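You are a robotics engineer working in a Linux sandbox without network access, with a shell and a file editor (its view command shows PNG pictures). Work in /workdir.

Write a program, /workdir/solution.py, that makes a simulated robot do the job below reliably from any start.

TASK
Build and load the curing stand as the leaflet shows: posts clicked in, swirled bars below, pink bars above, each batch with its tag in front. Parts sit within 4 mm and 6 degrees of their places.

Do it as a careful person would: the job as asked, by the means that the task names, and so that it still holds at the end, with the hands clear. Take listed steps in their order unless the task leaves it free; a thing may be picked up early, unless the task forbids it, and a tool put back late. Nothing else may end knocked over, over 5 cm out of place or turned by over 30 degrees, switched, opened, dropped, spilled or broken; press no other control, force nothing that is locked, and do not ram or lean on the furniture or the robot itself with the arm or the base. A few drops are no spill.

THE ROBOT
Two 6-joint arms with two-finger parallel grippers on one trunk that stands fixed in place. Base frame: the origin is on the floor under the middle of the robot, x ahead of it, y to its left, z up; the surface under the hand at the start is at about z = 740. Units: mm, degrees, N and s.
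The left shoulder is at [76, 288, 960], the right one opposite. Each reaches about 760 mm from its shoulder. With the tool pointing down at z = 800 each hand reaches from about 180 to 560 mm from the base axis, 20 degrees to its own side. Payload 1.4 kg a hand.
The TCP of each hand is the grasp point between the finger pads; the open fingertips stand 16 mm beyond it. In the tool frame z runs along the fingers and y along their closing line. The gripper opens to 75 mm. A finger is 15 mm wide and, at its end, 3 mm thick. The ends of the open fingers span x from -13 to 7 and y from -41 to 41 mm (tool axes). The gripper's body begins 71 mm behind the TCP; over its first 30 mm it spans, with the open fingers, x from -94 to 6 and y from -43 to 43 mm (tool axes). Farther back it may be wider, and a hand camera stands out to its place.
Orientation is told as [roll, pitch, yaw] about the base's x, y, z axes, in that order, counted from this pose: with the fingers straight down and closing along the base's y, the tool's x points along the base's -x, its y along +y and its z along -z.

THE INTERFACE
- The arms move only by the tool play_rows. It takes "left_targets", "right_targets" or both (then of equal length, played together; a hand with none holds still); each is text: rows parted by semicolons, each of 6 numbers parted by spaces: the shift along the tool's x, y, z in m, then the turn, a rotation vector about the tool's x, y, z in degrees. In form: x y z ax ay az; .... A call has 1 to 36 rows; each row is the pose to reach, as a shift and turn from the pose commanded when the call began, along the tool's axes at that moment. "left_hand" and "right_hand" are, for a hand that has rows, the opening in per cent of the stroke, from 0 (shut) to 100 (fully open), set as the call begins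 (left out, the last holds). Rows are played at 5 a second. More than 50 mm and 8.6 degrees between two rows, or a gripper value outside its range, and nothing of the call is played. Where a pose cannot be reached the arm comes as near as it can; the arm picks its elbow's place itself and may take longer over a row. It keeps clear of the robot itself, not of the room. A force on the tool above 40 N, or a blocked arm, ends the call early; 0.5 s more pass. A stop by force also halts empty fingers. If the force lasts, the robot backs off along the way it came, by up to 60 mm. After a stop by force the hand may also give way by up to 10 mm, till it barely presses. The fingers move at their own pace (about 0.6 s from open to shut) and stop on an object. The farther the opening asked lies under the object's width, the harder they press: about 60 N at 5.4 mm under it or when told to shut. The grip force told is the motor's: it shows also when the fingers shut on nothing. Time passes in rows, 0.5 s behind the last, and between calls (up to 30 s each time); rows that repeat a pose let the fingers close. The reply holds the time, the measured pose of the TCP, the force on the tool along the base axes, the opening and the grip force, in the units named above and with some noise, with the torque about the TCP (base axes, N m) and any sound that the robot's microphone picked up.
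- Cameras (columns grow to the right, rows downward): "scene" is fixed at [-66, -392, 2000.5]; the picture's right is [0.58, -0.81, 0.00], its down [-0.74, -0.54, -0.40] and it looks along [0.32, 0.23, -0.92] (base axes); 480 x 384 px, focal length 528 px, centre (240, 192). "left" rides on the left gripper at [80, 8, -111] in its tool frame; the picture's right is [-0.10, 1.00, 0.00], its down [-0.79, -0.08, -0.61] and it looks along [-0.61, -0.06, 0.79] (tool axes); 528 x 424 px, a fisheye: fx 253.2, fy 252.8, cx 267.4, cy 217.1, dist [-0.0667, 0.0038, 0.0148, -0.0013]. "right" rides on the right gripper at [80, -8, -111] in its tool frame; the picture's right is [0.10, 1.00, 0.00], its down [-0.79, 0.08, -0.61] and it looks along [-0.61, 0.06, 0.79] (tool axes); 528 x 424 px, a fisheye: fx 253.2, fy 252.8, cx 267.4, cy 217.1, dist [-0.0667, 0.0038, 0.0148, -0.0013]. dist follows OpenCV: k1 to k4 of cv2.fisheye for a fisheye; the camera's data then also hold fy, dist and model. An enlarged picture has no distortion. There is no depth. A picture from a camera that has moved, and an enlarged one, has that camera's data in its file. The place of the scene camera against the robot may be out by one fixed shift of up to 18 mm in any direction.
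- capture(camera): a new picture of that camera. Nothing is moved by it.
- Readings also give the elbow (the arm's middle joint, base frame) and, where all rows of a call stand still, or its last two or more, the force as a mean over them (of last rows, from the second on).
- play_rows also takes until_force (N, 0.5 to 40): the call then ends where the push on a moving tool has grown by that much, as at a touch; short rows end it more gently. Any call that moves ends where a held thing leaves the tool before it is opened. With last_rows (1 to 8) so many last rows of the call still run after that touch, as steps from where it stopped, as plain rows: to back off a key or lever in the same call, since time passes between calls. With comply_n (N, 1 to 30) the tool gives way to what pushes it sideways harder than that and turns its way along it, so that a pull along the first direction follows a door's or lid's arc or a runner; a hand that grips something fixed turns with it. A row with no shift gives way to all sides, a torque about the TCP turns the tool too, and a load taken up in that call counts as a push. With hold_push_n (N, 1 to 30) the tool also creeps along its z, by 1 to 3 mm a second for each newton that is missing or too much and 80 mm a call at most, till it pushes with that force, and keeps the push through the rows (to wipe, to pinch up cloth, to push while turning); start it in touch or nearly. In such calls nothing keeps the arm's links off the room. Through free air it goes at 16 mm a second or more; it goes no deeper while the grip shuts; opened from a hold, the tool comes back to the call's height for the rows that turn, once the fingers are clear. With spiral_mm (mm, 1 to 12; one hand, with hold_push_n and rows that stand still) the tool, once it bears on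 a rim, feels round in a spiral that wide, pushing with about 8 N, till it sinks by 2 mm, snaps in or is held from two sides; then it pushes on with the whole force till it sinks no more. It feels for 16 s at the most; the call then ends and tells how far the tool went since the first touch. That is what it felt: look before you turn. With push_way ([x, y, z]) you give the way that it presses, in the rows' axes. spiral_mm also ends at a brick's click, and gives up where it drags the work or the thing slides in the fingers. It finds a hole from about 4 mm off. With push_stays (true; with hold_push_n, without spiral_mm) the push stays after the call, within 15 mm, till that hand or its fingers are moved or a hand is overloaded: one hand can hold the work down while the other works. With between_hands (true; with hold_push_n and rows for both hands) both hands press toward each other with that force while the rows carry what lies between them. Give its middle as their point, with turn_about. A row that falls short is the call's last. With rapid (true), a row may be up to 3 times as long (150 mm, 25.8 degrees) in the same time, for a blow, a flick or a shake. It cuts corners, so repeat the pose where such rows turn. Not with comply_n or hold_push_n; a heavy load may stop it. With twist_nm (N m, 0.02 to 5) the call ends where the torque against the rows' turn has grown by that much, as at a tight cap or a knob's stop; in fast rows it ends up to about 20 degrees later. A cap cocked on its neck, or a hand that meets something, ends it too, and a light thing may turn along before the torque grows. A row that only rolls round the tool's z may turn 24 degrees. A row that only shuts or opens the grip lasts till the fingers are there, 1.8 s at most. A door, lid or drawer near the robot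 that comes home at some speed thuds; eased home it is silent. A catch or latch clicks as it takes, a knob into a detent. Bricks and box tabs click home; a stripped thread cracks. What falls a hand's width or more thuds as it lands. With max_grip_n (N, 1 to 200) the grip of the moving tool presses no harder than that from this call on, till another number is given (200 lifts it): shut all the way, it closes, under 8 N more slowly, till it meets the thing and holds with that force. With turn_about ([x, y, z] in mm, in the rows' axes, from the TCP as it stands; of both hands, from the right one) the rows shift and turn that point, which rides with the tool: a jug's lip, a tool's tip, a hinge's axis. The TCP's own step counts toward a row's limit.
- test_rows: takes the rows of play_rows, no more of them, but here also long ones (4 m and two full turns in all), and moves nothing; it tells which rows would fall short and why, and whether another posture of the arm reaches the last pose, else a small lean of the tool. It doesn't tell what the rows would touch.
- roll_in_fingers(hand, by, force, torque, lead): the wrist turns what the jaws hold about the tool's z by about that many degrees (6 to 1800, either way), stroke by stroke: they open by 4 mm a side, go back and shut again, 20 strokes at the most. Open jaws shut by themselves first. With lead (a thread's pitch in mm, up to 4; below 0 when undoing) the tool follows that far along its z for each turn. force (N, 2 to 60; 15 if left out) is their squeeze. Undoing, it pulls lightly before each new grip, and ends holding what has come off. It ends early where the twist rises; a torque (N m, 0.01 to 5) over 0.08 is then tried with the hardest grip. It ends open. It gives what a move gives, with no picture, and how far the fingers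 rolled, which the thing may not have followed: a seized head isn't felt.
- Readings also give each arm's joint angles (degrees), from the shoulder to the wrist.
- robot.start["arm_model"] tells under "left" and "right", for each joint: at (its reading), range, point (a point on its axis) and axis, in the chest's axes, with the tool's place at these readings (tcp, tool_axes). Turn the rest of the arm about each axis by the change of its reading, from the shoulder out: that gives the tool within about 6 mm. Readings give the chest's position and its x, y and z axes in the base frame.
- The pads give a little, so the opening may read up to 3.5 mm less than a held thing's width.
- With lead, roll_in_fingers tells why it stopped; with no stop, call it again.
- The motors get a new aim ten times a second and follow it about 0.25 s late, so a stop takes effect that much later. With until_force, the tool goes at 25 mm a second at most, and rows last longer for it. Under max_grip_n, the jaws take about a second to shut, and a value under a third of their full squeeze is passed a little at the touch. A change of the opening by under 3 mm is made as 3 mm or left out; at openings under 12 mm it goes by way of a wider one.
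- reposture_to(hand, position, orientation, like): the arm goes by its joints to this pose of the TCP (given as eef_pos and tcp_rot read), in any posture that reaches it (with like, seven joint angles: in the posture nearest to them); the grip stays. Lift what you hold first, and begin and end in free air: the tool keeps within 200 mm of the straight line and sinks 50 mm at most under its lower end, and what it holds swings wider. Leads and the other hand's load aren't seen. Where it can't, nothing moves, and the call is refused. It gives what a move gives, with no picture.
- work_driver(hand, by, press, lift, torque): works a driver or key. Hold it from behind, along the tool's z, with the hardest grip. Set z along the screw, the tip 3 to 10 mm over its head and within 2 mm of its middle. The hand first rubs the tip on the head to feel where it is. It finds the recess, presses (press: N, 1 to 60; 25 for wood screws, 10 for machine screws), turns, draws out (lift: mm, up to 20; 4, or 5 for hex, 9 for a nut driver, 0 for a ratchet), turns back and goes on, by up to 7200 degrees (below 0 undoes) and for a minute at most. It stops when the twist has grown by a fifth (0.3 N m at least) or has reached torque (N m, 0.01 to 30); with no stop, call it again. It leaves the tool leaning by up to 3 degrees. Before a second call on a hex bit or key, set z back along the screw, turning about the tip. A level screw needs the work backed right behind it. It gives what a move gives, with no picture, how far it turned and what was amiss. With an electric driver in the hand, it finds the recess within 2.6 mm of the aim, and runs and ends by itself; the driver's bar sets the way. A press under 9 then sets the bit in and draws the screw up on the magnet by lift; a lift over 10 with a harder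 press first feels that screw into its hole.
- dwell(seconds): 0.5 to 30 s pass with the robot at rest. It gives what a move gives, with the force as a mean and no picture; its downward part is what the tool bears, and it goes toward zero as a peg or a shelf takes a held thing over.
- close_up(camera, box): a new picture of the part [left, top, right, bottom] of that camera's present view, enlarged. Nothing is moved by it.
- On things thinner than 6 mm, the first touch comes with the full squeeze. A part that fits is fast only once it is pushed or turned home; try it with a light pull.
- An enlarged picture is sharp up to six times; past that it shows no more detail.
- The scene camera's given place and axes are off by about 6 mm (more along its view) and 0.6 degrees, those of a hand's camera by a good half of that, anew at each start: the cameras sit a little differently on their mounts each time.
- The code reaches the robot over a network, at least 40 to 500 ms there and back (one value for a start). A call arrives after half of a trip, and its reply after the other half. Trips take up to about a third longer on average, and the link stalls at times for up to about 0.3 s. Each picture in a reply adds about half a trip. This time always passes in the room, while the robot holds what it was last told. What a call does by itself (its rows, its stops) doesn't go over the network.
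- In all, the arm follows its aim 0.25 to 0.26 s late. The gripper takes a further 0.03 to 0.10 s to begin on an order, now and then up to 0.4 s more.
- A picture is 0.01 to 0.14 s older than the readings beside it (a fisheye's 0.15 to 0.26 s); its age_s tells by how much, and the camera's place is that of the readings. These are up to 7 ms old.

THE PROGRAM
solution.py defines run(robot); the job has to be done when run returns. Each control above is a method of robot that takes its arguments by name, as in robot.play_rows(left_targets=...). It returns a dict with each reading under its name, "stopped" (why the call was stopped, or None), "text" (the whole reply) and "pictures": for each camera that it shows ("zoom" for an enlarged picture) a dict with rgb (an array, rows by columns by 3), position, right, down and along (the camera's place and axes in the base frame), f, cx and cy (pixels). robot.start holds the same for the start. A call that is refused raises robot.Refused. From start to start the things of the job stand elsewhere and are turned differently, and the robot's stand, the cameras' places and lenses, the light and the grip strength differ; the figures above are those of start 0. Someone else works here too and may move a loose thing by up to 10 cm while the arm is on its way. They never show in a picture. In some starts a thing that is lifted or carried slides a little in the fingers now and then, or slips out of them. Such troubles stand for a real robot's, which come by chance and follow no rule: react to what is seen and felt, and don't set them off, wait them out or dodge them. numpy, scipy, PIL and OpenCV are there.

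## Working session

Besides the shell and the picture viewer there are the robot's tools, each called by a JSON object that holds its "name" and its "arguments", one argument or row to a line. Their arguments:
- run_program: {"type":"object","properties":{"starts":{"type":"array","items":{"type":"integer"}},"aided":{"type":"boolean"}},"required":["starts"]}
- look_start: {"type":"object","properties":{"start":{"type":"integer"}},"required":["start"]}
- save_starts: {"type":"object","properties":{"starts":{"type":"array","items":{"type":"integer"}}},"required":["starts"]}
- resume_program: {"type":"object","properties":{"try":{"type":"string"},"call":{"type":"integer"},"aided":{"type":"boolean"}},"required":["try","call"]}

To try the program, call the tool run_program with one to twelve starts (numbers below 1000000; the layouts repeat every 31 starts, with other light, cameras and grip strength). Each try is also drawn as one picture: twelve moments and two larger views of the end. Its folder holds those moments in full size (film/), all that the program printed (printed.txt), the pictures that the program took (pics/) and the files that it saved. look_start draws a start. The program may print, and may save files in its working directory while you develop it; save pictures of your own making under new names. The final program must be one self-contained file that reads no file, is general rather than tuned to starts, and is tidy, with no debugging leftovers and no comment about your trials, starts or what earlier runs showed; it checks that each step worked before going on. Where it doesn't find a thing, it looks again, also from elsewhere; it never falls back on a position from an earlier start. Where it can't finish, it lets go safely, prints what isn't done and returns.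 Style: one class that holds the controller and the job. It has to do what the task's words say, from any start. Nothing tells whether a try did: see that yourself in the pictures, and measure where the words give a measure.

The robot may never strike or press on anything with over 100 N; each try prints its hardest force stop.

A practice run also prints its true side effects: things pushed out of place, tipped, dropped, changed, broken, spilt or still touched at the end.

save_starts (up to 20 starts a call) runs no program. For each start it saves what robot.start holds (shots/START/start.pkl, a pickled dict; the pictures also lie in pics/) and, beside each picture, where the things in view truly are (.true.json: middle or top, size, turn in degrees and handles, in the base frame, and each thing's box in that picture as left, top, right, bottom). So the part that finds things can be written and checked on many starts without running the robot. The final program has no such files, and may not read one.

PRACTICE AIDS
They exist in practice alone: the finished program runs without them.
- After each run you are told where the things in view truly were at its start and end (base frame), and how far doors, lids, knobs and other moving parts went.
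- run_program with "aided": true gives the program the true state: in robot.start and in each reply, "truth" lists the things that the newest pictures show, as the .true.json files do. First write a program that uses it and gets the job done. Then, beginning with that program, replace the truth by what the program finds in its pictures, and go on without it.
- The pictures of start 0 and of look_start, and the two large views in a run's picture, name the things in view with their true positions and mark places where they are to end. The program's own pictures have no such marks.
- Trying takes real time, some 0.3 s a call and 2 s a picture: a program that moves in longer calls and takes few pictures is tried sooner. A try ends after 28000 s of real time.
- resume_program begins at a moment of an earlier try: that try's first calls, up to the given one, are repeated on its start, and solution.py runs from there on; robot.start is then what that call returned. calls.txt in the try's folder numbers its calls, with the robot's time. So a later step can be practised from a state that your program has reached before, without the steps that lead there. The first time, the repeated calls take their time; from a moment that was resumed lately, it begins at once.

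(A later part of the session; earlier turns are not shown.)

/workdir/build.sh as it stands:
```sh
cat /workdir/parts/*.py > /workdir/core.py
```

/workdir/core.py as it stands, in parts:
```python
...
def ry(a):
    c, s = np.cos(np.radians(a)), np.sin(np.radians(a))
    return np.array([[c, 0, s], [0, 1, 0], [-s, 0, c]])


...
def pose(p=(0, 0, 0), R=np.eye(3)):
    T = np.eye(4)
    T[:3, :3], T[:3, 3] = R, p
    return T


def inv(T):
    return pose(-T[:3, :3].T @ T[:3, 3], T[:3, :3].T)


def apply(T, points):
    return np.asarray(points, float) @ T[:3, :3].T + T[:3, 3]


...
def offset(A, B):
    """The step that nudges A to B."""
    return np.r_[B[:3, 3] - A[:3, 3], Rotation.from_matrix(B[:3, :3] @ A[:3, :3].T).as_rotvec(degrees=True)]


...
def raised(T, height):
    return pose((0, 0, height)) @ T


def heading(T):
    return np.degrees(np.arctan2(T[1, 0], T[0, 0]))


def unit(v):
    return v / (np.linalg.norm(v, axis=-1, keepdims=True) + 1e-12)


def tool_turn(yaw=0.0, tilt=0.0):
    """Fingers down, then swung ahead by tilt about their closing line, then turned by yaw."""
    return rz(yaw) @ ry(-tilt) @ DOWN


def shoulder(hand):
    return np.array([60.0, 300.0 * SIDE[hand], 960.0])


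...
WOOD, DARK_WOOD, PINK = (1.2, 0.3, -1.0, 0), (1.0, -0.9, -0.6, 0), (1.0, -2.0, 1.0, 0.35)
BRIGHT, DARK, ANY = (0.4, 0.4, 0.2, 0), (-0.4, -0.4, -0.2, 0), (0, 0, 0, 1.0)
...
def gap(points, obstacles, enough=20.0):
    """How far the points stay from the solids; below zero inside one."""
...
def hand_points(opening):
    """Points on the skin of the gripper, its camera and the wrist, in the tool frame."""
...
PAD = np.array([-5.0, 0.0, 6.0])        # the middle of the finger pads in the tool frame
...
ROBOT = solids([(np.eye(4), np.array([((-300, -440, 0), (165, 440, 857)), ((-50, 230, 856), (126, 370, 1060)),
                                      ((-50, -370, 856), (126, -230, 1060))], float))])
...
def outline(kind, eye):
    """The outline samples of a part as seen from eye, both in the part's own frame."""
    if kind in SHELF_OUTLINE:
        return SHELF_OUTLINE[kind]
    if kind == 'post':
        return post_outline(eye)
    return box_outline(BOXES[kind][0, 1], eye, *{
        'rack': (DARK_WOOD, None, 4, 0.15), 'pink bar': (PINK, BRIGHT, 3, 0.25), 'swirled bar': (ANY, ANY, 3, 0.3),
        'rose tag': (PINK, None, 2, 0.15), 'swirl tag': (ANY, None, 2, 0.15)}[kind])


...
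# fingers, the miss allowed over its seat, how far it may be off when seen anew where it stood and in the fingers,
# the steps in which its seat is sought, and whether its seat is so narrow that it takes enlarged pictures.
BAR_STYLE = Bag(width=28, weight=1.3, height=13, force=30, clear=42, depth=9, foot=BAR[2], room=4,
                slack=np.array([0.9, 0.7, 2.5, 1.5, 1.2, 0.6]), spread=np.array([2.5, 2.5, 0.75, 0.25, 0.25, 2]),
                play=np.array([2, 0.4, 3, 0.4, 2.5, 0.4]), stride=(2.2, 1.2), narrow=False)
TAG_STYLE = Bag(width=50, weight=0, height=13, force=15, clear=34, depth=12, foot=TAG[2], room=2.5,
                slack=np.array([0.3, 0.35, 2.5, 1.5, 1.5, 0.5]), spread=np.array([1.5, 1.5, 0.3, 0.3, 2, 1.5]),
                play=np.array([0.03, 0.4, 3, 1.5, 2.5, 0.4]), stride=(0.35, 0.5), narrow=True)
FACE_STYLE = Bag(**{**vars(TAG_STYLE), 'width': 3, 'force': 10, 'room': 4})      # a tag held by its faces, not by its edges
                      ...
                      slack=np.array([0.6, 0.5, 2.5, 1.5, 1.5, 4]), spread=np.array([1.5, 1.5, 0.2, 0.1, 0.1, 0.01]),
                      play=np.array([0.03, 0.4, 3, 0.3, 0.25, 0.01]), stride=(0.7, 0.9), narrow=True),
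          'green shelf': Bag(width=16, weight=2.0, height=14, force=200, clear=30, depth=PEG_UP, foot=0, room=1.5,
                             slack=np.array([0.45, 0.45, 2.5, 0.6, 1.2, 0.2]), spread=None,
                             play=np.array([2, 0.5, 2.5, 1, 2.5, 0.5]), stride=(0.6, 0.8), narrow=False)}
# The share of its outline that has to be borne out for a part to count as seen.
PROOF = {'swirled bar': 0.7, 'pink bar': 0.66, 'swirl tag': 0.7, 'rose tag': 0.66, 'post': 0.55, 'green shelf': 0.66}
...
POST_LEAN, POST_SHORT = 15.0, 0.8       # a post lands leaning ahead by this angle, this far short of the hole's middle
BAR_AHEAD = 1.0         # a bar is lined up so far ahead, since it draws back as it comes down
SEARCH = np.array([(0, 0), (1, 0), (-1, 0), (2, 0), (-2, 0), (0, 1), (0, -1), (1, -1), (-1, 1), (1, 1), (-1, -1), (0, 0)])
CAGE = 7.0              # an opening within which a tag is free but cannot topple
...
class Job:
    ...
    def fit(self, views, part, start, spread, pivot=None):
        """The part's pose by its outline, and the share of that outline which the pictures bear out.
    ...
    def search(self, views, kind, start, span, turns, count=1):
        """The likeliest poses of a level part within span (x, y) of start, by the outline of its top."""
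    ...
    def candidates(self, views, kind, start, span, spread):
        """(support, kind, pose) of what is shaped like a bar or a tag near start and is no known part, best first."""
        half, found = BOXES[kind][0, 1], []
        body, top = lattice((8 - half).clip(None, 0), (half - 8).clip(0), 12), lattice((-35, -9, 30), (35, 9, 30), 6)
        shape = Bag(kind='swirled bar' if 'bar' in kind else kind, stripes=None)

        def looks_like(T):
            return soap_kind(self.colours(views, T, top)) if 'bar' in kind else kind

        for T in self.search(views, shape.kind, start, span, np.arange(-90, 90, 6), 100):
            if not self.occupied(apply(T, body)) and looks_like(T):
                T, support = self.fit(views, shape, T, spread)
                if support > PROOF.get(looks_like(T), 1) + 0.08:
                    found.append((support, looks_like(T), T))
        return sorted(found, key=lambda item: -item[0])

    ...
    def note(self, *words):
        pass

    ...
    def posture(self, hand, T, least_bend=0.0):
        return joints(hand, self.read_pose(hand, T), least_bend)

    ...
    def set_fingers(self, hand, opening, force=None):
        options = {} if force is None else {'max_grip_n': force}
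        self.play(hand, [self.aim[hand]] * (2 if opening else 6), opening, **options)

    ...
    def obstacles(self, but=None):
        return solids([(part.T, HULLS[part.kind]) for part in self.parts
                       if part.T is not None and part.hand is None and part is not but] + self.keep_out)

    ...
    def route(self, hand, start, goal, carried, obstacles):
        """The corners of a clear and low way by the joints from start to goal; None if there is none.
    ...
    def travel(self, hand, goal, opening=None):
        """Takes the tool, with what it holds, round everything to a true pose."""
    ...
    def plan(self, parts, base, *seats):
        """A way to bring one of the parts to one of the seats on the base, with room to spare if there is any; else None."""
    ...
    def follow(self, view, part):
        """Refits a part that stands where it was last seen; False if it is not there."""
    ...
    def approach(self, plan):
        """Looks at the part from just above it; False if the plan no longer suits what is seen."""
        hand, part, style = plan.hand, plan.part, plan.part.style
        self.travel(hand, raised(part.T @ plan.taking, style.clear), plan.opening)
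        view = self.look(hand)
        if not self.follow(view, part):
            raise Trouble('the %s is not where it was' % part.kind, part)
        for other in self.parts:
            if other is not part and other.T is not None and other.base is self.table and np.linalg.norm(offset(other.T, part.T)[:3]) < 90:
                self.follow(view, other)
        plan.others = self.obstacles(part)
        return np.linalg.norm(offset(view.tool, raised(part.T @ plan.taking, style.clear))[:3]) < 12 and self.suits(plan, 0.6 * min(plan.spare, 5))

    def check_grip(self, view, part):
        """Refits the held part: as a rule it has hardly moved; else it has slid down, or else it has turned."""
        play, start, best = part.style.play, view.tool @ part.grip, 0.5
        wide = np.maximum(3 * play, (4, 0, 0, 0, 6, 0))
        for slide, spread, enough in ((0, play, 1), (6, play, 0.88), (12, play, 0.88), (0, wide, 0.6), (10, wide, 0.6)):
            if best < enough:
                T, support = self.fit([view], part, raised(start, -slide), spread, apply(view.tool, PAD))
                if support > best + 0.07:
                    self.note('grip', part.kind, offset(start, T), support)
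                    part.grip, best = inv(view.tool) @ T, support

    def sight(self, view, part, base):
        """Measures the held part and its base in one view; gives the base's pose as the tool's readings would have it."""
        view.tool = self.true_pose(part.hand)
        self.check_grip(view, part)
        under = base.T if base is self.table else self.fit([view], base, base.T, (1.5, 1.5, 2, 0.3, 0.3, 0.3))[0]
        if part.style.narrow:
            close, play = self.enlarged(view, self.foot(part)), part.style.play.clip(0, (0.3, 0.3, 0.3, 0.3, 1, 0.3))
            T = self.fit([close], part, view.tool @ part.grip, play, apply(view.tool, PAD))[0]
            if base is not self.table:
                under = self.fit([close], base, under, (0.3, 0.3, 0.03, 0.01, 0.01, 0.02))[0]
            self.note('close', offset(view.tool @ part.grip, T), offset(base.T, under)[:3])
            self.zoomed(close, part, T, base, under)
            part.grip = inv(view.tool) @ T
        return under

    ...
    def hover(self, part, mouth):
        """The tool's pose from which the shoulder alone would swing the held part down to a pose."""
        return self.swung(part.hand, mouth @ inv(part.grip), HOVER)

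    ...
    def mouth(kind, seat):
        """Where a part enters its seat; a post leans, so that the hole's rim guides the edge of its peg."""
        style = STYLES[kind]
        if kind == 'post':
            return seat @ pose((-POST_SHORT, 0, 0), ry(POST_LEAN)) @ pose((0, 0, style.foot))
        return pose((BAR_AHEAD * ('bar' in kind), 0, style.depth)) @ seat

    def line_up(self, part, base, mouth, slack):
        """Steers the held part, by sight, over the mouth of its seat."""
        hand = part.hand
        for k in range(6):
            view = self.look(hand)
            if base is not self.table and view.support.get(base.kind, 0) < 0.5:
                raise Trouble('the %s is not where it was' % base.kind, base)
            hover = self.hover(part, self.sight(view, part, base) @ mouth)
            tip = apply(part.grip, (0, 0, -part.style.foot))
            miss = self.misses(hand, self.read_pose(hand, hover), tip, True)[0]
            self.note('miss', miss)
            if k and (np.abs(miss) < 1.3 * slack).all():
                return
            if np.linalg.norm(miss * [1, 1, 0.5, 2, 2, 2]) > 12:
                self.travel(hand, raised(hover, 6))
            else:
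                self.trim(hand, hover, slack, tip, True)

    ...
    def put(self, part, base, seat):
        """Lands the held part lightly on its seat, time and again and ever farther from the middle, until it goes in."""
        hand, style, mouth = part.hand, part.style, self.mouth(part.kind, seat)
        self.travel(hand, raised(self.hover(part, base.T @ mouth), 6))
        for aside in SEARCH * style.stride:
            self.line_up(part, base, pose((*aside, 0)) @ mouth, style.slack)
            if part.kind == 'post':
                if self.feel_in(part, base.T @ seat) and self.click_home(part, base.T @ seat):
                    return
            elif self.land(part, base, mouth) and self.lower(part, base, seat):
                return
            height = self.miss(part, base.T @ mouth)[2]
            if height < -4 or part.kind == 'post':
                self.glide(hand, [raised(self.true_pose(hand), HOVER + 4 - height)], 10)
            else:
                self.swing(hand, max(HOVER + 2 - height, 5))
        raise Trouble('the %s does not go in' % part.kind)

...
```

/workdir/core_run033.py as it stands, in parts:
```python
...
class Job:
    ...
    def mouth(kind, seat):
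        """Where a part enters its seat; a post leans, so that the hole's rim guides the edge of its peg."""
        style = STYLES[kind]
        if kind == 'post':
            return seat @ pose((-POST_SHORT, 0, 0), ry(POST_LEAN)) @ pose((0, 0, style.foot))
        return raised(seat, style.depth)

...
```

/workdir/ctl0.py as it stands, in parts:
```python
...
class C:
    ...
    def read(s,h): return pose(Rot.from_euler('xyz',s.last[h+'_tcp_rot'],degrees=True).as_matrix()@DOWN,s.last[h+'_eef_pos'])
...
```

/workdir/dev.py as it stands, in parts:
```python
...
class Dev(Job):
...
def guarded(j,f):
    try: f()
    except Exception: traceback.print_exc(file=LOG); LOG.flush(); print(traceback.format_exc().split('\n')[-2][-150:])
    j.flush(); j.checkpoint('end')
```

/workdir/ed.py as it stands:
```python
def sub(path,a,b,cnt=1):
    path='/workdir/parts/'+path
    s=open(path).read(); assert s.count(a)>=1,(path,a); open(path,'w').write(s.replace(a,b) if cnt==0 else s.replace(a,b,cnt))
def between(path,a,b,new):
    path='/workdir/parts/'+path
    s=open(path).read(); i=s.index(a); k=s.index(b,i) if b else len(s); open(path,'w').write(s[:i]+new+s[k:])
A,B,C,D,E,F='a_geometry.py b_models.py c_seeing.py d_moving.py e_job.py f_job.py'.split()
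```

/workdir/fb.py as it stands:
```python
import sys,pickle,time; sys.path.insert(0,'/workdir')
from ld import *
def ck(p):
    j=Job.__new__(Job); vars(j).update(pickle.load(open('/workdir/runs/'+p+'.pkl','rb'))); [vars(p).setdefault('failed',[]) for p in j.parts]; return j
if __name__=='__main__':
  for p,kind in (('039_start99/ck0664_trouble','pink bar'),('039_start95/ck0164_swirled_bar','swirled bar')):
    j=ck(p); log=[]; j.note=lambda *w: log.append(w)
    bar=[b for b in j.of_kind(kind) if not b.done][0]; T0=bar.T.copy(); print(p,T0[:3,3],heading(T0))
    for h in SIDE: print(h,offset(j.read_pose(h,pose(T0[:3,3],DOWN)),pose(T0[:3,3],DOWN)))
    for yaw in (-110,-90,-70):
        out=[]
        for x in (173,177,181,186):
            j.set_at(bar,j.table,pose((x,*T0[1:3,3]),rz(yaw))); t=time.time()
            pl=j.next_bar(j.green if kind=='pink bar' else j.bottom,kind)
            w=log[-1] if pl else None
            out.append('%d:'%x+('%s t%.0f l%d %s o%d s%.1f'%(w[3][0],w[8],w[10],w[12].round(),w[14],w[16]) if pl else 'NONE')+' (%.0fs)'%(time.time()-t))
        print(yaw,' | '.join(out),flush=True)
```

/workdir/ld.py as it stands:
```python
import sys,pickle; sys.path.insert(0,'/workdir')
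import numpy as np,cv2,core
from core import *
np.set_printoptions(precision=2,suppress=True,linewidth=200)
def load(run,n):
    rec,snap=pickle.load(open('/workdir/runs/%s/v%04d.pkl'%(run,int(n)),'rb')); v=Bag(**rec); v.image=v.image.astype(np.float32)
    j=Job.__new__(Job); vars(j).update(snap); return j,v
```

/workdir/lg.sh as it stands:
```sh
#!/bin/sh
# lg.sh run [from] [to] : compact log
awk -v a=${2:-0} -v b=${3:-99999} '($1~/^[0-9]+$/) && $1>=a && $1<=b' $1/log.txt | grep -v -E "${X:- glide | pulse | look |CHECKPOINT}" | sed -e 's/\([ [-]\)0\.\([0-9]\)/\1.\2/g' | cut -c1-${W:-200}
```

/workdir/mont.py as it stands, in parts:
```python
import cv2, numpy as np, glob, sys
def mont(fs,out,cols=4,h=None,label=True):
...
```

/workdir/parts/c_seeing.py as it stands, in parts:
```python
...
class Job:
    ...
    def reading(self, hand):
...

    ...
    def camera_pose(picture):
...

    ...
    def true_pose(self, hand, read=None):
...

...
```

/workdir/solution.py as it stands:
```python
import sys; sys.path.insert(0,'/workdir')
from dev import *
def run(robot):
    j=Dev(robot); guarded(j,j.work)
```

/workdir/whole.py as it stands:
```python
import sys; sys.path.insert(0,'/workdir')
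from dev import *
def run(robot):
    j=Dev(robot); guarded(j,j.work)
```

```bash
cd /workdir && rm -rf parts_bak6 && cp -r parts parts_bak6 && cat > e16.py <<'EOF'
from ed import *
sub(B,"'rose tag': (PINK, None, 2, 0.15), 'swirl tag': (ANY, None, 2, 0.15)}","'rose tag': (PINK, ANY, 2, 0.15), 'swirl tag': (ANY, ANY, 2, 0.15)}") if False else None
import re
for f in (A,B):
    s=open('parts/'+f).read()
    s=s.replace("'rose tag': (PINK, None, 2, 0.15), 'swirl tag': (ANY, None, 2, 0.15)}","'rose tag': (PINK, ANY, 2, 0.15), 'swirl tag': (ANY, ANY, 2, 0.15)}")
    open('parts/'+f,'w').write(s)
# radial lead
sub(C,"stride=(2.2, 1.2), narrow=False)","ahead=1.8, stride=(2.0, 1.2), narrow=False)")
sub(C,"stride=(0.35, 0.5), narrow=True)","ahead=0.5, stride=(0.35, 0.5), narrow=True)")
sub(C,"stride=(0.7, 0.9), narrow=True)","ahead=0, stride=(0.7, 0.9), narrow=True)")
sub(C,"stride=(0.6, 0.8), narrow=False)","ahead=0, stride=(0.6, 0.8), narrow=False)")
sub(C,"BAR_AHEAD = 1.0         # a bar is lined up so far ahead, since it draws back as it comes down\n","")
sub(C,"# the steps in which its seat is sought,","# how far it draws back toward the shoulder as it lands, the steps in which its seat is sought,")
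sub(F,"return pose((BAR_AHEAD * ('bar' in kind), 0, style.depth)) @ seat","return raised(seat, style.depth)")
sub(F,"""        for aside in SEARCH * style.stride:
            self.line_up(part, base, pose((*aside, 0)) @ mouth, style.slack)""","""        outward = unit((seat[:3, 3] - apply(inv(base.T), shoulder(hand)))[:2])
        for aside in SEARCH * style.stride + style.ahead * outward:
            self.line_up(part, base, pose((*aside, 0)) @ mouth, style.slack)""")
# grip: no sliding down while the part is borne
sub(F,'''    def check_grip(self, view, part):
        """Refits the held part: as a rule it has hardly moved; else it has slid down, or else it has turned."""''','''    def check_grip(self, view, part, hanging):
        """Refits the held part: as a rule it has hardly moved; else it has turned or, if it hangs free, slid down."""''')
sub(F,"            if best < enough:\n","            if best < enough and (hanging or not slide):\n")
sub(F,"    def sight(self, view, part, base):","    def sight(self, view, part, base, hanging=False):")
sub(F,"self.check_grip(view, part)\n        under = base.T if base is self.table else self.fit(","self.check_grip(view, part, hanging)\n        under = self.fit(")
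sub(F,"""            T = self.fit([close], part, view.tool @ part.grip, play, apply(view.tool, PAD))[0]
            if base is not self.table:
                under = self.fit([close], base, under, (0.3, 0.3, 0.03, 0.01, 0.01, 0.02))[0]
""","""            T, support = self.fit([close], part, view.tool @ part.grip, play, apply(view.tool, PAD))
            for rise in (2.3, -2.3) * ('tag' in part.kind and support < 0.8):       # its two top edges are easily mixed up
                other, share = self.fit([close], part, raised(view.tool @ part.grip, rise), play * [1, 1, 1, 1, 3, 1], apply(view.tool, PAD))
                T, support = (other, share) if share > support + 0.1 else (T, support)
            under = self.fit([close], base, under, (0.3, 0.3, 0.03, 0.01, 0.01, 0.02))[0]
""")
sub(F,"self.note('close', offset(view.tool @ part.grip, T), offset(base.T, under)[:3])","self.note('close', offset(view.tool @ part.grip, T), offset(base.T, under)[:3], support)")
sub(F,"if base is not self.table and view.support.get(base.kind, 0) < 0.5:","if view.support.get(base.kind, 0) < 0.5:")
sub(F,"self.hover(part, self.sight(view, part, base) @ mouth)","self.hover(part, self.sight(view, part, base, True) @ mouth)")
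# approach remembers
sub(F,"""        if not self.follow(view, part):
            raise""","""        if not self.follow(view, part):
            part.failed.append(plan.taking)
            raise""")
# candidates judged by their own outline
sub(C,"""                T, support = self.fit(views, shape, T, spread)
                if support > PROOF.get(looks_like(T), 1) + 0.08:
                    found.append((support, looks_like(T), T))""","""                T, support = self.fit(views, Bag(kind=looks_like(T), stripes=None), T, spread)
                if support > PROOF.get(looks_like(T), 1) + 0.08:
                    found.append((support, looks_like(T), T))""")
sub(C,"        shape = Bag(kind='swirled bar' if 'bar' in kind else kind, stripes=None)\n","")
sub(C,"self.search(views, shape.kind, start,","self.search(views, kind, start,")
EOF
python3 e16.py && sh build.sh && grep -n "def search" -A6 core.py | head -12
cat > probe.py <<'EOF'
import sys; sys.path.insert(0,'/workdir')
from dev import *
def run(robot):
    j=Dev(robot)
    def go():
        hand='right'
        j.travel(hand,pose((280,-380,900),tool_turn(0,0)),44)
        for opening in (44,36):
            j.set_fingers(hand,opening)
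            for yaw in (90,-90,80,100):
              for lean,tilt,z in ((0,10,783),(0,0,792),(7,10,792),(14,10,783),(14,0,792),(14,20,792),(21,0,792),(21,20,792),(21,-10,792),(28,10,792)):
                R=ry(lean)@tool_turn(yaw,tilt)
                def T(x): return pose(np.array([x,-380,z])-R@PAD,R)
                xs=np.arange(230,159,-2.0)
                rows=[offset(np.eye(4),inv(j.aim[hand])@T(x))*[1e-3,1e-3,1e-3,1,1,1] for x in xs]
                r=robot.test_rows(right_targets=';'.join(' '.join('%.5f'%v for v in row) for row in rows))
                mine=next((x for x in np.arange(230,150,-1.0) if gap(apply(T(x),hand_points(opening)),ROBOT)<0),None)
                m=re.search(r'rows? (\d+)',r['text'])
                j.note(opening,yaw,lean,tilt,z,'mine',mine,'ctl',xs[int(m[1])-1] if m else None,'|',r['text'].replace('\n',' ')[:260])
    guarded(j,go)
EOF
cp probe.py solution.py
```

```text
712:    def search(self, views, kind, start, span, turns, count=1):
713-        """The likeliest poses of a level part within span (x, y) of start, by the outline of its top."""
714-        rows = placed(pose(R=start[:3, :3]), outline(kind, start[2, :3] * 1e5 + 1e-3))
715-        rows = rows[rows[:, 2] > rows[:, 2].max() - 2]
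716-        wooden = kind in SHELF_OUTLINE or kind == 'rack'
717-        radius = int(np.linalg.norm(rows[:, :2], axis=1).max() / MAP_STEP) + 5
718-        xs, ys = (np.arange(-n, n + 1) * MAP_STEP for n in np.array(span) // MAP_STEP + radius)
```

{"name": "run_program", "arguments": {
  "starts": [0]
}}

```text
start 0: the program ran to its end; ended at 27 s after 85 calls; force stops 0; side effects: none; picture: runs/043_start0/film.png
truly, at the start (base frame, mm): bottom slatted shelf middle [408.0, -118.0, 748.0], turned -92.0 degrees; green-ended shelf middle [243.0, -127.0, 748.0], turned -93.0 degrees; swirled soap bar middle [209.0, 144.0, 770.0], turned -111.0 degrees; swirled soap bar middle [273.0, 133.0, 770.0], turned -90.0 degrees; swirled soap bar middle [337.0, 144.0, 770.0], turned -81.0 degrees; swirled soap bar middle [403.0, 133.0, 770.0], turned -92.0 degrees; swirled soap bar middle [458.0, 150.0, 770.0], turned -94.0 degrees; swirled soap bar middle [528.0, 144.0, 770.0], turned -86.0 degrees; batch tag middle [538.0, 32.0, 764.0], turned -94.0 degrees; rose clay soap bar middle [210.0, -376.0, 770.0], turned -106.0 degrees; rose clay soap bar middle [267.0, -377.0, 770.0], turned -90.0 degrees; rose clay soap bar middle [330.0, -396.0, 770.0], turned -94.0 degrees; rose clay soap bar middle [389.0, -393.0, 770.0], turned -95.0 degrees; rose clay soap bar middle [450.0, -371.0, 770.0], turned -70.0 degrees; rose clay soap bar middle [523.0, -404.0, 770.0], turned -102.0 degrees; batch tag middle [520.0, -238.0, 764.0], turned -94.0 degrees
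truly, at the end (base frame, mm): bottom slatted shelf middle [408.0, -118.0, 748.0], turned -92.0 degrees; green-ended shelf middle [243.0, -127.0, 748.0], turned -93.0 degrees; swirled soap bar middle [209.0, 144.0, 770.0], turned -111.0 degrees; swirled soap bar middle [273.0, 133.0, 770.0], turned -90.0 degrees; swirled soap bar middle [337.0, 144.0, 770.0], turned -81.0 degrees; swirled soap bar middle [403.0, 133.0, 770.0], turned -92.0 degrees; swirled soap bar middle [458.0, 150.0, 770.0], turned -94.0 degrees; swirled soap bar middle [528.0, 144.0, 770.0], turned -86.0 degrees; batch tag middle [538.0, 32.0, 764.0], turned -94.0 degrees; rose clay soap bar middle [210.0, -376.0, 770.0], turned -106.0 degrees; rose clay soap bar middle [267.0, -377.0, 770.0], turned -90.0 degrees; rose clay soap bar middle [330.0, -396.0, 770.0], turned -94.0 degrees; rose clay soap bar middle [389.0, -393.0, 770.0], turned -95.0 degrees; rose clay soap bar middle [450.0, -371.0, 770.0], turned -70.0 degrees; rose clay soap bar middle [523.0, -404.0, 770.0], turned -102.0 degrees; batch tag middle [520.0, -238.0, 764.0], turned -94.0 degrees
```

```bash
cd /workdir && cp whole.py solution.py; grep mine runs/043_start0/log.txt | head -3 | cut -c1-380; grep mine runs/043_start0/log.txt | awk '{printf "%s/%s/l%s/t%s/z%s:%d,%s  ", $3,$4,$5,$6,$7,$9,$11; if (NR%10==0) print ""}' | sed 's/\.00//g'
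```

```text
4 11 44 90 0 10 783 mine 211.00 ctl 206.00 | right hand would fall short: row 13, 14, 15, 16, 17, 18, 19, 20, 21, 22, 23, 24, 25, 26, 27, 28, 29, 30, 31, 32, 33, 34, 35, 36 (row 13: the arm would meet the robot's body; short by 5.0 mm and 0.0 degrees; no clear posture reaches the last pose from here)
4 11 44 90 0 0 792 mine 211.00 ctl 206.00 | right hand would fall short: row 13, 14, 15, 16, 17, 18, 19, 20, 21, 22, 23, 24, 25, 26, 27, 28, 29, 30, 31, 32, 33, 34, 35, 36 (row 13: the arm would meet the robot's body; short by 5.0 mm and 0.0 degrees; no clear posture reaches the last pose from here)
4 11 44 90 7 10 792 mine 204.00 ctl 198.00 | right hand would fall short: row 17, 18, 19, 20, 21, 22, 23, 24, 25, 26, 27, 28, 29, 30, 31, 32, 33, 34, 35, 36 (row 17: the arm would meet the robot's body; short by 5.0 mm and 0.0 degrees; no clear posture reaches the last pose from here)
44/90/l0/t10/z783:211,206  44/90/l0/t0/z792:211,206  44/90/l7/t10/z792:204,198  44/90/l14/t10/z783:197,190  44/90/l14/t0/z792:194,190  44/90/l14/t20/z792:198,196  44/90/l21/t0/z792:191,184  44/90/l21/t20/z792:192,186  44/90/l21/t-10/z792:192,188  44/90/l28/t10/z792:192,186  
44/-90/l0/t10/z783:211,206  44/-90/l0/t0/z792:211,206  44/-90/l7/t10/z792:204,198  44/-90/l14/t10/z783:197,190  44/-90/l14/t0/z792:194,190  44/-90/l14/t20/z792:198,192  44/-90/l21/t0/z792:191,184  44/-90/l21/t20/z792:192,186  44/-90/l21/t-10/z792:191,184  44/-90/l28/t10/z792:192,186  
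44/80/l0/t10/z783:214,210  44/80/l0/t0/z792:212,208  44/80/l7/t10/z792:207,202  44/80/l14/t10/z783:200,194  44/80/l14/t0/z792:195,190  44/80/l14/t20/z792:202,196  44/80/l21/t0/z792:192,186  44/80/l21/t20/z792:195,188  44/80/l21/t-10/z792:192,186  44/80/l28/t10/z792:192,188  
44/100/l0/t10/z783:219,230  44/100/l0/t0/z792:226,220  44/100/l7/t10/z792:205,228  44/100/l14/t10/z783:199,216  44/100/l14/t0/z792:200,200  44/100/l14/t20/z792:194,230  44/100/l21/t0/z792:193,190  44/100/l21/t20/z792:191,230  44/100/l21/t-10/z792:202,202  44/100/l28/t10/z792:191,186  
36/90/l0/t10/z783:209,202  36/90/l0/t0/z792:207,202  36/90/l7/t10/z792:200,196  36/90/l14/t10/z783:193,188  36/90/l14/t0/z792:192,186  36/90/l14/t20/z792:194,196  36/90/l21/t0/z792:187,180  36/90/l21/t20/z792:188,182  36/90/l21/t-10/z792:188,184  36/90/l28/t10/z792:188,182  
36/-90/l0/t10/z783:209,202  36/-90/l0/t0/z792:207,202  36/-90/l7/t10/z792:200,194  36/-90/l14/t10/z783:193,186  36/-90/l14/t0/z792:192,186  36/-90/l14/t20/z792:194,188  36/-90/l21/t0/z792:187,180  36/-90/l21/t20/z792:188,182  36/-90/l21/t-10/z792:188,180  36/-90/l28/t10/z792:188,182  
36/80/l0/t10/z783:213,206  36/80/l0/t0/z792:208,204  36/80/l7/t10/z792:203,198  36/80/l14/t10/z783:196,190  36/80/l14/t0/z792:194,186  36/80/l14/t20/z792:199,192  36/80/l21/t0/z792:188,182  36/80/l21/t20/z792:191,184  36/80/l21/t-10/z792:188,182  36/80/l28/t10/z792:189,184  
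36/100/l0/t10/z783:215,230  36/100/l0/t0/z792:222,216  36/100/l7/t10/z792:201,228  36/100/l14/t10/z783:196,216  36/100/l14/t0/z792:197,196  36/100/l14/t20/z792:190,230  36/100/l21/t0/z792:190,186  36/100/l21/t20/z792:187,230  36/100/l21/t-10/z792:199,198  36/100/l28/t10/z792:187,182  
```

```bash
cd /workdir && X=' pulse |CHECKPOINT| close ' W=230 sh lg.sh runs/042_start15 205 250 | head -50; grep -n -E '^ *2(0[6-9]|1[0-9])\b' runs/042_start15/calls.txt | cut -c1-200
```

```text
205 362 closed 27.70 29.60
206 362 look left [600.4 156.9 789.0] jump [.54 -.85 .68 .01 -.04 .11] g0.85
207 362 foot 1.54 -1.74
208 364 glide left [-1.14 -1.01 -2.52 -.18 .20 .02] q [-13.7 63.5 48.6 59.1 -10.4 -85.8] [.06 -.13 -.32 .26 .22 -.11] [1.00 -1.00 1.00 1.00 -1.00 -1.00]
210 374 glide left [2.91 -.22 -1.74 .14 -.78 .20] q [-28.8 63.7 45.1 67.8 2.62 27.6] [.05 .03 -.30 .88 -.48 -.19] [-1.00 1.00 1.00 -1.00 1.00 1.00]
211 374 look left [485.8 27.6 810.5] jump [1.74 -.18 -1.87 -.32 -.02 .06] b0.99
211 374 grip swirled bar [-.09 -.43 .06 .10 .05 .36] .98
211 374 miss [-4.1 .05 -2.28 .11 .87 -.67]
215 379 trim left 4.6x* 1.7x* 1.3x* 1.8x .9z [1.04 .17 2.38 -.38 .14 .24] st [.24 .17 .42 .11 -.11 -.09]
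216 379 look left [481.7 27.7 809.9] jump [-.92 -.67 -.41 .07 -.02 -.21] b0.99 g1.00
216 379 grip swirled bar [.01 -.04 -.03 .09 .00 .04] .98
216 379 miss [.93 .32 -2.10 .15 -.14 -.09]
218 381 grip swirled bar [.04 -.03 -.03 -.06 -.03 .08] .96
218 381 in [-1.99 .96 -5.0 .39 .93 .16] seen [-2.06 .72 -4.5 .28 .89 .17] [-5.7 2.40 1.20]
219 382 glide left [1.53 -1.24 3.9 .03 -.23 -.14] q [-28.8 64.4 48.2 64.6 2.66 27.2] [.12 -.23 1.40 -.94 -.14 .10] [-1.00 -1.00 1.00 -1.00 1.00 -1.00]
219 382 down [1.51 -1.35 2.03 .02 -.24 -.13] [12.3 -7.0 -1.30]
220 384 glide left [2.03 .47 6.7 -.26 -.22 .13] q [-28.8 64.7 48.8 63.7 2.67 27.2] [-.18 .36 .79 -.92 .07 -.00] [1.00 1.00 1.00 -1.00 -1.00 .00]
220 384 down [2.15 .37 -.13 -.28 -.22 .12] [7.9 -4.8 6.0]
221 384 grip swirled bar [-.19 .17 .19 .12 .62 -.13] .95
221 384 seen [2.86 -.74 .46 -.17 .35 -.04]
223 388 glide left [.88 .32 1.40 -.24 -.48 .08] q [-28.6 63.1 41.4 72.3 2.40 27.1] [-.08 .88 -1.25 .98 -.00 .03] [.00 -1.00 -1.00 1.00 .00 .00]
224 388 look left [481.8 28.9 834.7] jump [-1.00 -.33 -.51 .06 -.03 -.13] b0.98 g1.00 r1.00
224 388 result swirled bar [1.65 -.95 .53 .11 -.10 -.41] .97
224 388 plan swirl tag 19 left turn 0 0 tilt 30.00 lean -3 at [.00 .00 13.0] open 58 spare 2
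225 395 STOP stopped in row 25 (left hand): the arm was blocked; the commanded pose is now the measured one [] 57.70
225 395 glide left [-6.2 4.4 -16.7 1.02 2.70 -.02] q [-22.5 73.2 28.8 54.2 4.4 16.4] [-.25 -4.0 4.9 -3.8 .14 .15] [1.00 1.00 -1.00 1.00 1.00 -1.00]
225 395 TROUBLE the left hand was stopped: stopped in row 25 (left hand): the arm was blocked; the commanded pose is now the measured one
226 397 glide left [.61 -.93 19.2 -1.18 -2.69 -.19] q [-22.4 77.3 13.8 68.2 4.3 16.2] [.03 4.9 -5.6 3.8 .07 .11] [.00 -1.00 -1.00 1.00 .00 .00]
227 397 look left [598.7 48.0 862.4] jump [1.57 -.21 .97 .01 .11 .12] 
227 397 plan swirl tag 19 left turn 0 0 tilt 30.00 lean -3 at [.00 .00 13.0] open 58 spare 2
228 402 glide left [-3.3 1.64 .05 .46 .45 .26] q [-22.6 71.7 32.2 52.3 4.4 16.3] [.00 .76 -1.35 -.07 -.27 -.12] [-1.00 1.00 -1.00 -1.00 1.00 1.00]
229 402 look left [599.8 46.4 813.8] jump [.26 -.04 .16 .00 .02 .02] 
229 402 follow swirl tag 19 [-.90 1.71 -.06 -.08 -.43 .55] .63
229 402 follow swirl tag 19 [-1.03 1.78 -.07 .08 -.01 .93] .63
229 402 TROUBLE the swirl tag is not where it was
230 405 glide left [5.5 -1.02 16.0 -1.13 -2.60 -.12] q [-22.7 75.6 13.8 67.4 4.8 16.5] [-.17 2.52 -1.94 2.25 .19 .18] [.00 -1.00 -1.00 1.00 .00 .00]
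231 409 glide left [-4.9 3.8 12.7 -.71 -.92 -.32] q [-33.0 48.0 45.6 62.4 -2.03 -.93] [-.10 3.4 -3.3 .99 .27 .37] [-1.00 -1.00 1.00 1.00 -1.00 -1.00]
232 409 look left [492.7 -16.6 966.2] jump [.40 -.05 .25 .00 .03 .03] 
232 409 refind rack .43 [194.5 -64.5 6.8 .27 1.74 11.5]
233 415 glide left [1.23 -4.7 -6.4 -.07 .35 -.16] q [-2.29 50.8 57.0 62.3 -49.8 -69.7] [.51 -1.03 .36 .67 .03 -.51] [1.00 1.00 1.00 -1.00 -1.00 -1.00]
234 415 look left [564.2 151.8 893.7] jump [-1.15 -.97 .00 .28 -.02 -.34] b0.97 g0.86 r1.00
234 415 plan swirl tag 19 left turn 0 0 tilt 30.00 lean -3 at [.00 .00 13.0] open 58 spare 2
236 424 glide left [3.8 -4.6 5.1 -.16 -.50 -.25] q [-22.4 71.5 32.6 52.0 4.3 16.5] [.25 -2.61 6.3 -3.2 .03 -.03] [-1.00 1.00 -1.00 -1.00 1.00 1.00]
237 424 look left [607.0 40.4 819.0] jump [.82 .64 .01 -.19 .05 .24] 
237 424 follow swirl tag 19 [1.00 -.37 .06 .07 .45 -.00] .26
237 424 follow swirl tag 19 [2.43 -10.0 .30 -.04 -3.0 -11.6] .63
237 424 TROUBLE the swirl tag is not where it was
238 427 glide left [1.57 .50 16.2 -1.32 -2.88 -.03] q [-22.8 75.4 13.8 66.5 4.4 16.5] [-.17 4.8 -6.4 4.8 .19 .12] [.00 -1.00 -1.00 1.00 .00 .00]
239 430 glide left [-6.4 3.4 10.9 -.59 -1.06 -.26] q [-33.0 47.9 45.9 62.2 -2.03 -.92] [.12 3.9 -4.6 1.86 .07 .28] [-1.00 -1.00 1.00 1.00 -1.00 -1.00]
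240 430 look left [490.7 -16.2 963.5] jump [-.16 .96 -.60 .21 .03 .63] g0.33
206:206 362.1 s capture
207:207 362.3 s close_up
208:208 364.2 s play_rows
209:209 372.0 s play_rows
210:210 373.6 s play_rows
211:211 373.6 s capture
212:212 375.1 s play_rows
213:213 376.3 s play_rows
214:214 377.4 s play_rows
215:215 378.6 s play_rows
216:216 378.7 s capture
217:217 380.8 s play_rows
218:218 380.9 s capture
219:219 382.4 s play_rows
```

```bash
cd /workdir && python3 mont.py v/m.jpg 2 560 runs/042_start15/o0227.jpg runs/042_start15/o0229.jpg runs/042_start15/o0232.jpg runs/042_start15/o0237.jpg; python3 - <<'EOF'
from fb import ck
from ld import *
import glob
j=ck(glob.glob('/workdir/runs/042_start15/ck0224*')[0])
p=j.task; print(j.rack.T[:3,3],heading(j.rack.T),p.part.T[:3,3],[ (k[0][:3,3]) for k in j.keep_out])
goal=raised(p.part.T@p.taking,p.part.style.clear)
c=j.route('left',j.true_pose('left'),goal,hand_points(58),j.obstacles())
for T in [j.true_pose('left')]+c: print(T[:3,3],j.posture('left',T))
EOF
```

```text
Traceback (most recent call last):
  File "<stdin>", line 4, in <module>
  File "/workdir/fb.py", line 4, in ck
    j=Job.__new__(Job); vars(j).update(pickle.load(open('/workdir/runs/'+p+'.pkl','rb'))); [vars(p).setdefault('failed',[]) for p in j.parts]; return j
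                                                   ~~~~^^^^^^^^^^^^^^^^^^^^^^^^^^^^^^^^
FileNotFoundError: [Errno 2] No such file or directory: '/workdir/runs//workdir/runs/042_start15/ck0224_swirl_tag.pkl.pkl'
```

View /workdir/v/m.jpg

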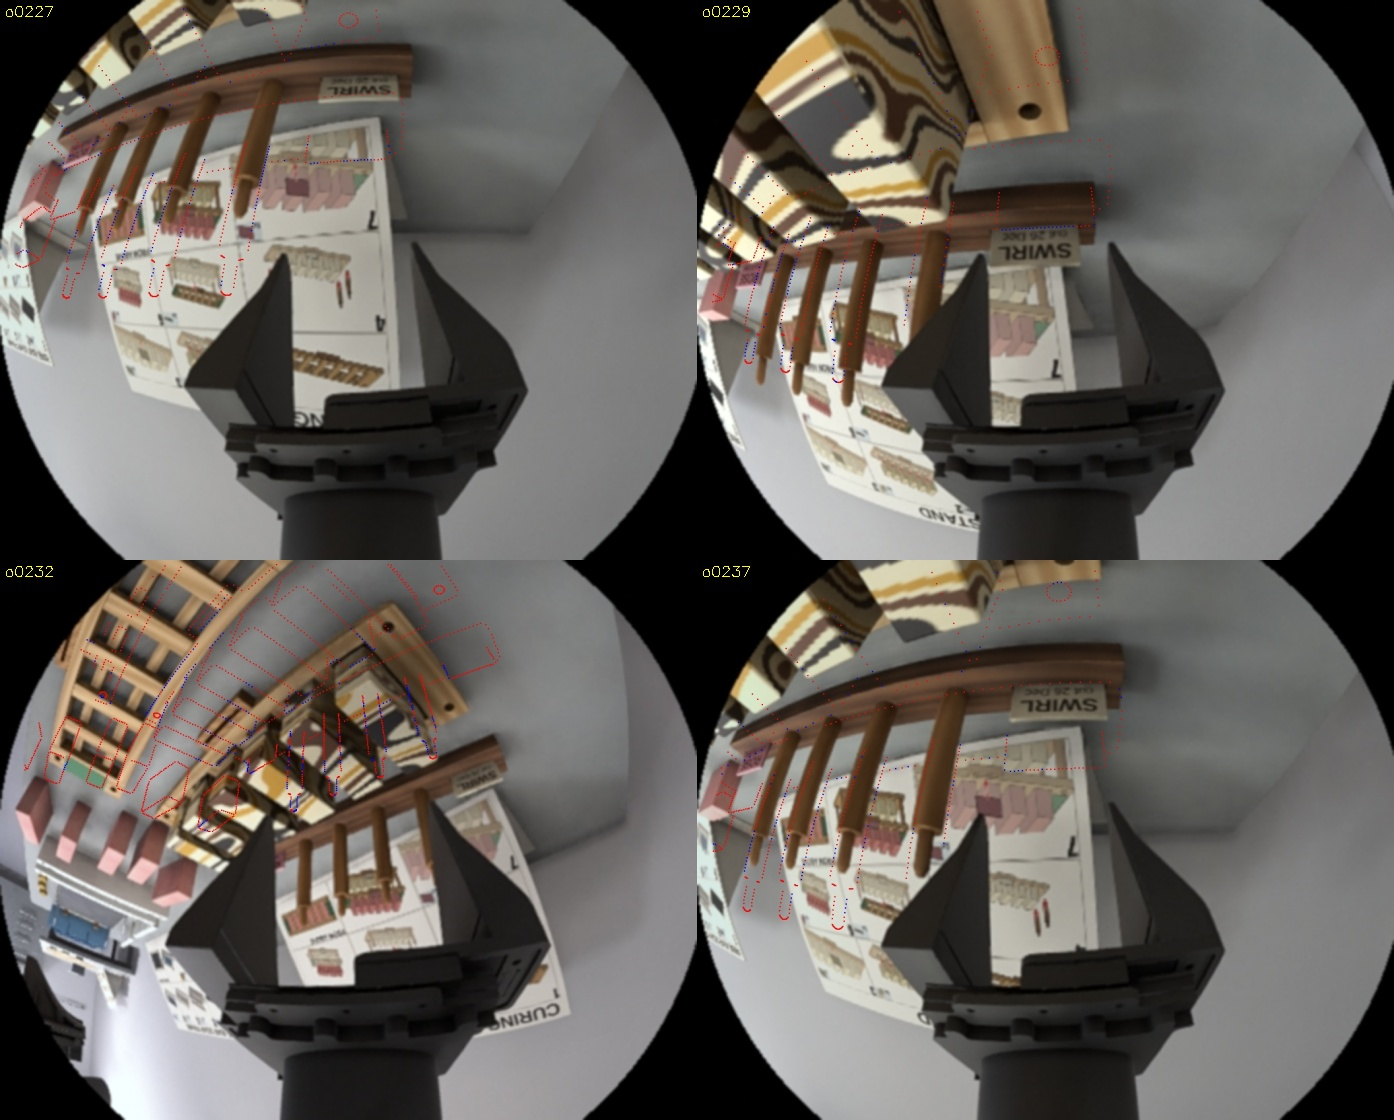

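```bash
cd /workdir && python3 - <<'EOF'
from fb import ck
from ld import *
import glob
j=ck('042_start15/ck0224_swirl_tag')
p=j.task; print(j.rack.T[:3,3],heading(j.rack.T),p.part.T[:3,3],[ (k[0][:3,3]) for k in j.keep_out])
goal=raised(p.part.T@p.taking,p.part.style.clear)
c=j.route('left',j.true_pose('left'),goal,hand_points(58),j.obstacles())
for T in [j.true_pose('left')]+c: print(T[:3,3],j.posture('left',T))
print('aim-reading',offset(j.reading('left'),j.aim['left']),np.sqrt(j.aim_doubt['left'].diagonal()))
j2=ck('042_start15/ck0225_trouble'); print(j2.reply['text'])
# camera place at capture vs reading of the last move
for run in sorted(glob.glob('runs/042_start1[0-9]')):
    ds=[]
    for f in sorted(glob.glob(run+'/o*.jpg'))[2:]:
        n=int(f[-8:-4])
        if n==0 or (run[-2:]=='10' and 300<n<2600): continue
        try: j,v=load(run[5:],n)
        except Exception: continue
        if v.lens.get('model')!='fisheye': continue
        d=np.linalg.norm(offset(v.read@j.nominal_mount[v.hand],j.camera_pose(v.lens))[:3]); ds.append((d,n))
    a=np.array(ds); print(run,len(a),np.percentile(a[:,0],(50,90,98)),[(n,round(d,1)) for d,n in ds if d>1.5])
EOF
```

```text
[591.62 -90.17 749.06] -7.768155579490966 [609.88  43.59 764.05] [array([0., 0., 0.]), array([644.67, -82.18, 740.  ]), array([479.9 , -82.18, 739.95])]
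[481.83  28.86 834.71] [-28.5   62.3   42.49  71.38   2.4   27.14]
[481.83  28.85 834.72] [-28.39  43.7   78.89  38.59   2.07  27.19]
[593.36  49.16 832.62] [-22.54  66.52  37.77  51.99   4.43  16.36]
[602.64  44.72 813.75] [-22.55  73.22  28.79  54.25   4.44  16.35]
aim-reading [ 2.37 -2.09 15.23 -0.56 -1.01 -0.08] [1.09 1.21 1.31 0.22 0.24 0.25]
t: 395.2
left_eef_pos: [592.6, 81.3, 789.9]
left_tcp_rot: [-2.0, -21.2, -5.0]
left_wrist_force: [11.3, -4.3, -0.6]
left_wrist_torque: [0.05, 0.07, 0.03]
left_opening: 57.7
left_grip_force: 0.0
left_joint angles: [22.3, 77.2, 0.0, 23.9, 58.0, 94.3, 16.2]
left_elbow: [317.3, 195.0, 1018.1]
right_eef_pos: [310.9, -416.4, 970.1]
right_tcp_rot: [-0.5, -1.2, 2.7]
right_wrist_force: [-0.5, -0.4, -0.5]
right_wrist_torque: [-0.02, 0.02, -0.01]
right_opening: 36.7
right_grip_force: 0.0
right_joint angles: [-21.2, 8.4, 0.0, 97.6, 72.7, 89.9, -23.9]
right_elbow: [114.9, -320.8, 1221.2]
left joints allow a turn about the tool's z of: [130.0, -100.0]
chest position: [0.0, 0.0, 960.1]
chest axes: [[1.0, 0.0, 0.0], [0.0, 1.0, 0.0], [0.0, 0.0, 1.0]]
stops so far: 1
stopped in row 25 (left hand): the arm was blocked; the commanded pose is now the measured one
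runs/042_start10 169 [0.41 1.07 1.7 ] [(12, np.float64(250.5)), (23, np.float64(1.5)), (26, np.float64(1.7)), (61, np.float64(1.5)), (67, np.float64(1.6)), (2617, np.float64(1.7)), (2628, np.float64(1.7)), (2867, np.float64(1.6)), (2966, np.float64(1.7))]
runs/042_start11 160 [0.45 1.02 1.92] [(12, np.float64(341.8)), (159, np.float64(2.0)), (259, np.float64(1.9)), (282, np.float64(4.3)), (492, np.float64(1.7)), (516, np.float64(1.5)), (545, np.float64(1.9)), (547, np.float64(1.6)), (572, np.float64(1.8)), (593, np.float64(1.7))]
runs/042_start12 174 [0.5  1.14 1.69] [(12, np.float64(222.0)), (26, np.float64(1.7)), (49, np.float64(1.9)), (321, np.float64(1.7)), (593, np.float64(1.5)), (675, np.float64(1.7)), (730, np.float64(1.5))]
runs/042_start13 182 [0.45 0.89 1.31] [(12, np.float64(19.2)), (583, np.float64(2.1)), (696, np.float64(1.6))]
runs/042_start14 145 [0.38 0.73 1.28] [(12, np.float64(129.7)), (246, np.float64(1.5))]
runs/042_start15 176 [0.47 1.03 1.64] [(20, np.float64(301.6)), (96, np.float64(1.7)), (103, np.float64(1.6)), (133, np.float64(1.7)), (237, np.float64(2.1)), (346, np.float64(1.5))]
runs/042_start16 178 [0.54 1.16 1.71] [(12, np.float64(393.2)), (19, np.float64(1.5)), (509, np.float64(2.0)), (529, np.float64(2.3)), (549, np.float64(1.6)), (555, np.float64(1.5)), (559, np.float64(1.5)), (568, np.float64(1.6)), (597, np.float64(1.8))]
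runs/042_start17 151 [0.48 0.99 1.48] [(12, np.float64(125.1)), (28, np.float64(1.8)), (38, np.float64(1.9))]
runs/042_start18 62 [0.53 1.73 3.65] [(12, np.float64(259.8)), (19, np.float64(1.8)), (23, np.float64(1.9)), (26, np.float64(1.8)), (31, np.float64(2.0)), (56, np.float64(1.8)), (89, np.float64(4.1))]
runs/042_start19 200 [0.45 1.39 1.88] [(12, np.float64(279.7)), (19, np.float64(1.7)), (23, np.float64(1.5)), (29, np.float64(1.7)), (32, np.float64(1.6)), (38, np.float64(1.9)), (81, np.float64(1.9)), (87, np.float64(1.9)), (118, np.float64(1.6)), (296, np.float64(1.6)), (302, np.float64(1.6)), (309, np.float64(1.6)), (425, np.float64(2.0)), (587, np.float64(1.7)), (777, np.float64(1.6))]
```

```bash
cd /workdir && python3 - <<'EOF'
from ld import *
for n in (211,224,227,229,232,234,237,240):
    j,v=load('042_start15',n)
    print(n,offset(v.read@j.nominal_mount[v.hand],j.camera_pose(v.lens)),v.lens.get('age_s'),'tool-vs-filter',offset(j.true_pose(v.hand,v.read),v.tool), j.reply['left_wrist_force'])
print(v.lens.keys())
EOF
sed -n '224,245p' runs/042_start15/calls.txt | tr '\n' ';'; ls runs/042_start15/pics | sed -n '1,3p'; ls runs/042_start15/pics | wc -l
```

```text
211 [-0.34  0.02  0.01 -0.03 -0.05 -0.02] 0.212 tool-vs-filter [0. 0. 0. 0. 0. 0.] [0.6, -1.6, 1.2]
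224 [-0.43 -0.05  0.1  -0.02 -0.02 -0.  ] 0.213 tool-vs-filter [-0.05 -0.   -0.02  0.01 -0.   -0.01] [-2.0, 0.6, -3.9]
227 [-0.38  0.09 -0.33  0.01 -0.05  0.07] 0.199 tool-vs-filter [0. 0. 0. 0. 0. 0.] [6.6, -1.6, -1.4]
229 [-0.45  0.27 -0.17 -0.01  0.01 -0.04] 0.196 tool-vs-filter [0. 0. 0. 0. 0. 0.] [-12.1, 6.2, 0.1]
232 [-0.56  0.28  0.    0.01 -0.02 -0.06] 0.218 tool-vs-filter [0. 0. 0. 0. 0. 0.] [-10.6, 7.0, -5.4]
234 [-0.2   0.52 -0.27 -0.12 -0.02 -0.01] 0.213 tool-vs-filter [-0.01 -0.01 -0.    0.01 -0.   -0.01] [-3.4, -0.4, 0.6]
237 [ 1.57 -0.55  1.36 -0.34 -0.69  0.03] 0.207 tool-vs-filter [0. 0. 0. 0. 0. 0.] [0.8, 1.1, 2.4]
240 [-0.13  0.32  0.28 -0.07  0.   -0.1 ] 0.219 tool-vs-filter [-0.    0.01 -0.    0.01  0.    0.02] [-10.5, 6.9, -3.8]
dict_keys(['position', 'right', 'down', 'along', 'f', 'cx', 'cy', 'fy', 'dist', 'model', 'age_s'])
224 387.7 s capture;225 395.2 s play_rows;226 397.4 s play_rows;227 397.5 s capture;228 402.3 s play_rows;229 402.4 s capture;230 404.8 s play_rows;231 408.8 s play_rows;232 408.9 s capture;233 415.3 s play_rows;234 415.4 s capture;235 418.4 s play_rows;236 424.2 s play_rows;237 424.3 s capture;238 426.6 s play_rows;239 430.5 s play_rows;240 430.6 s capture;241 436.8 s play_rows;242 436.9 s capture;243 440.6 s play_rows;244 446.6 s play_rows;245 446.7 s capture;000_left.json
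000_left.png
000_right.json
444
```

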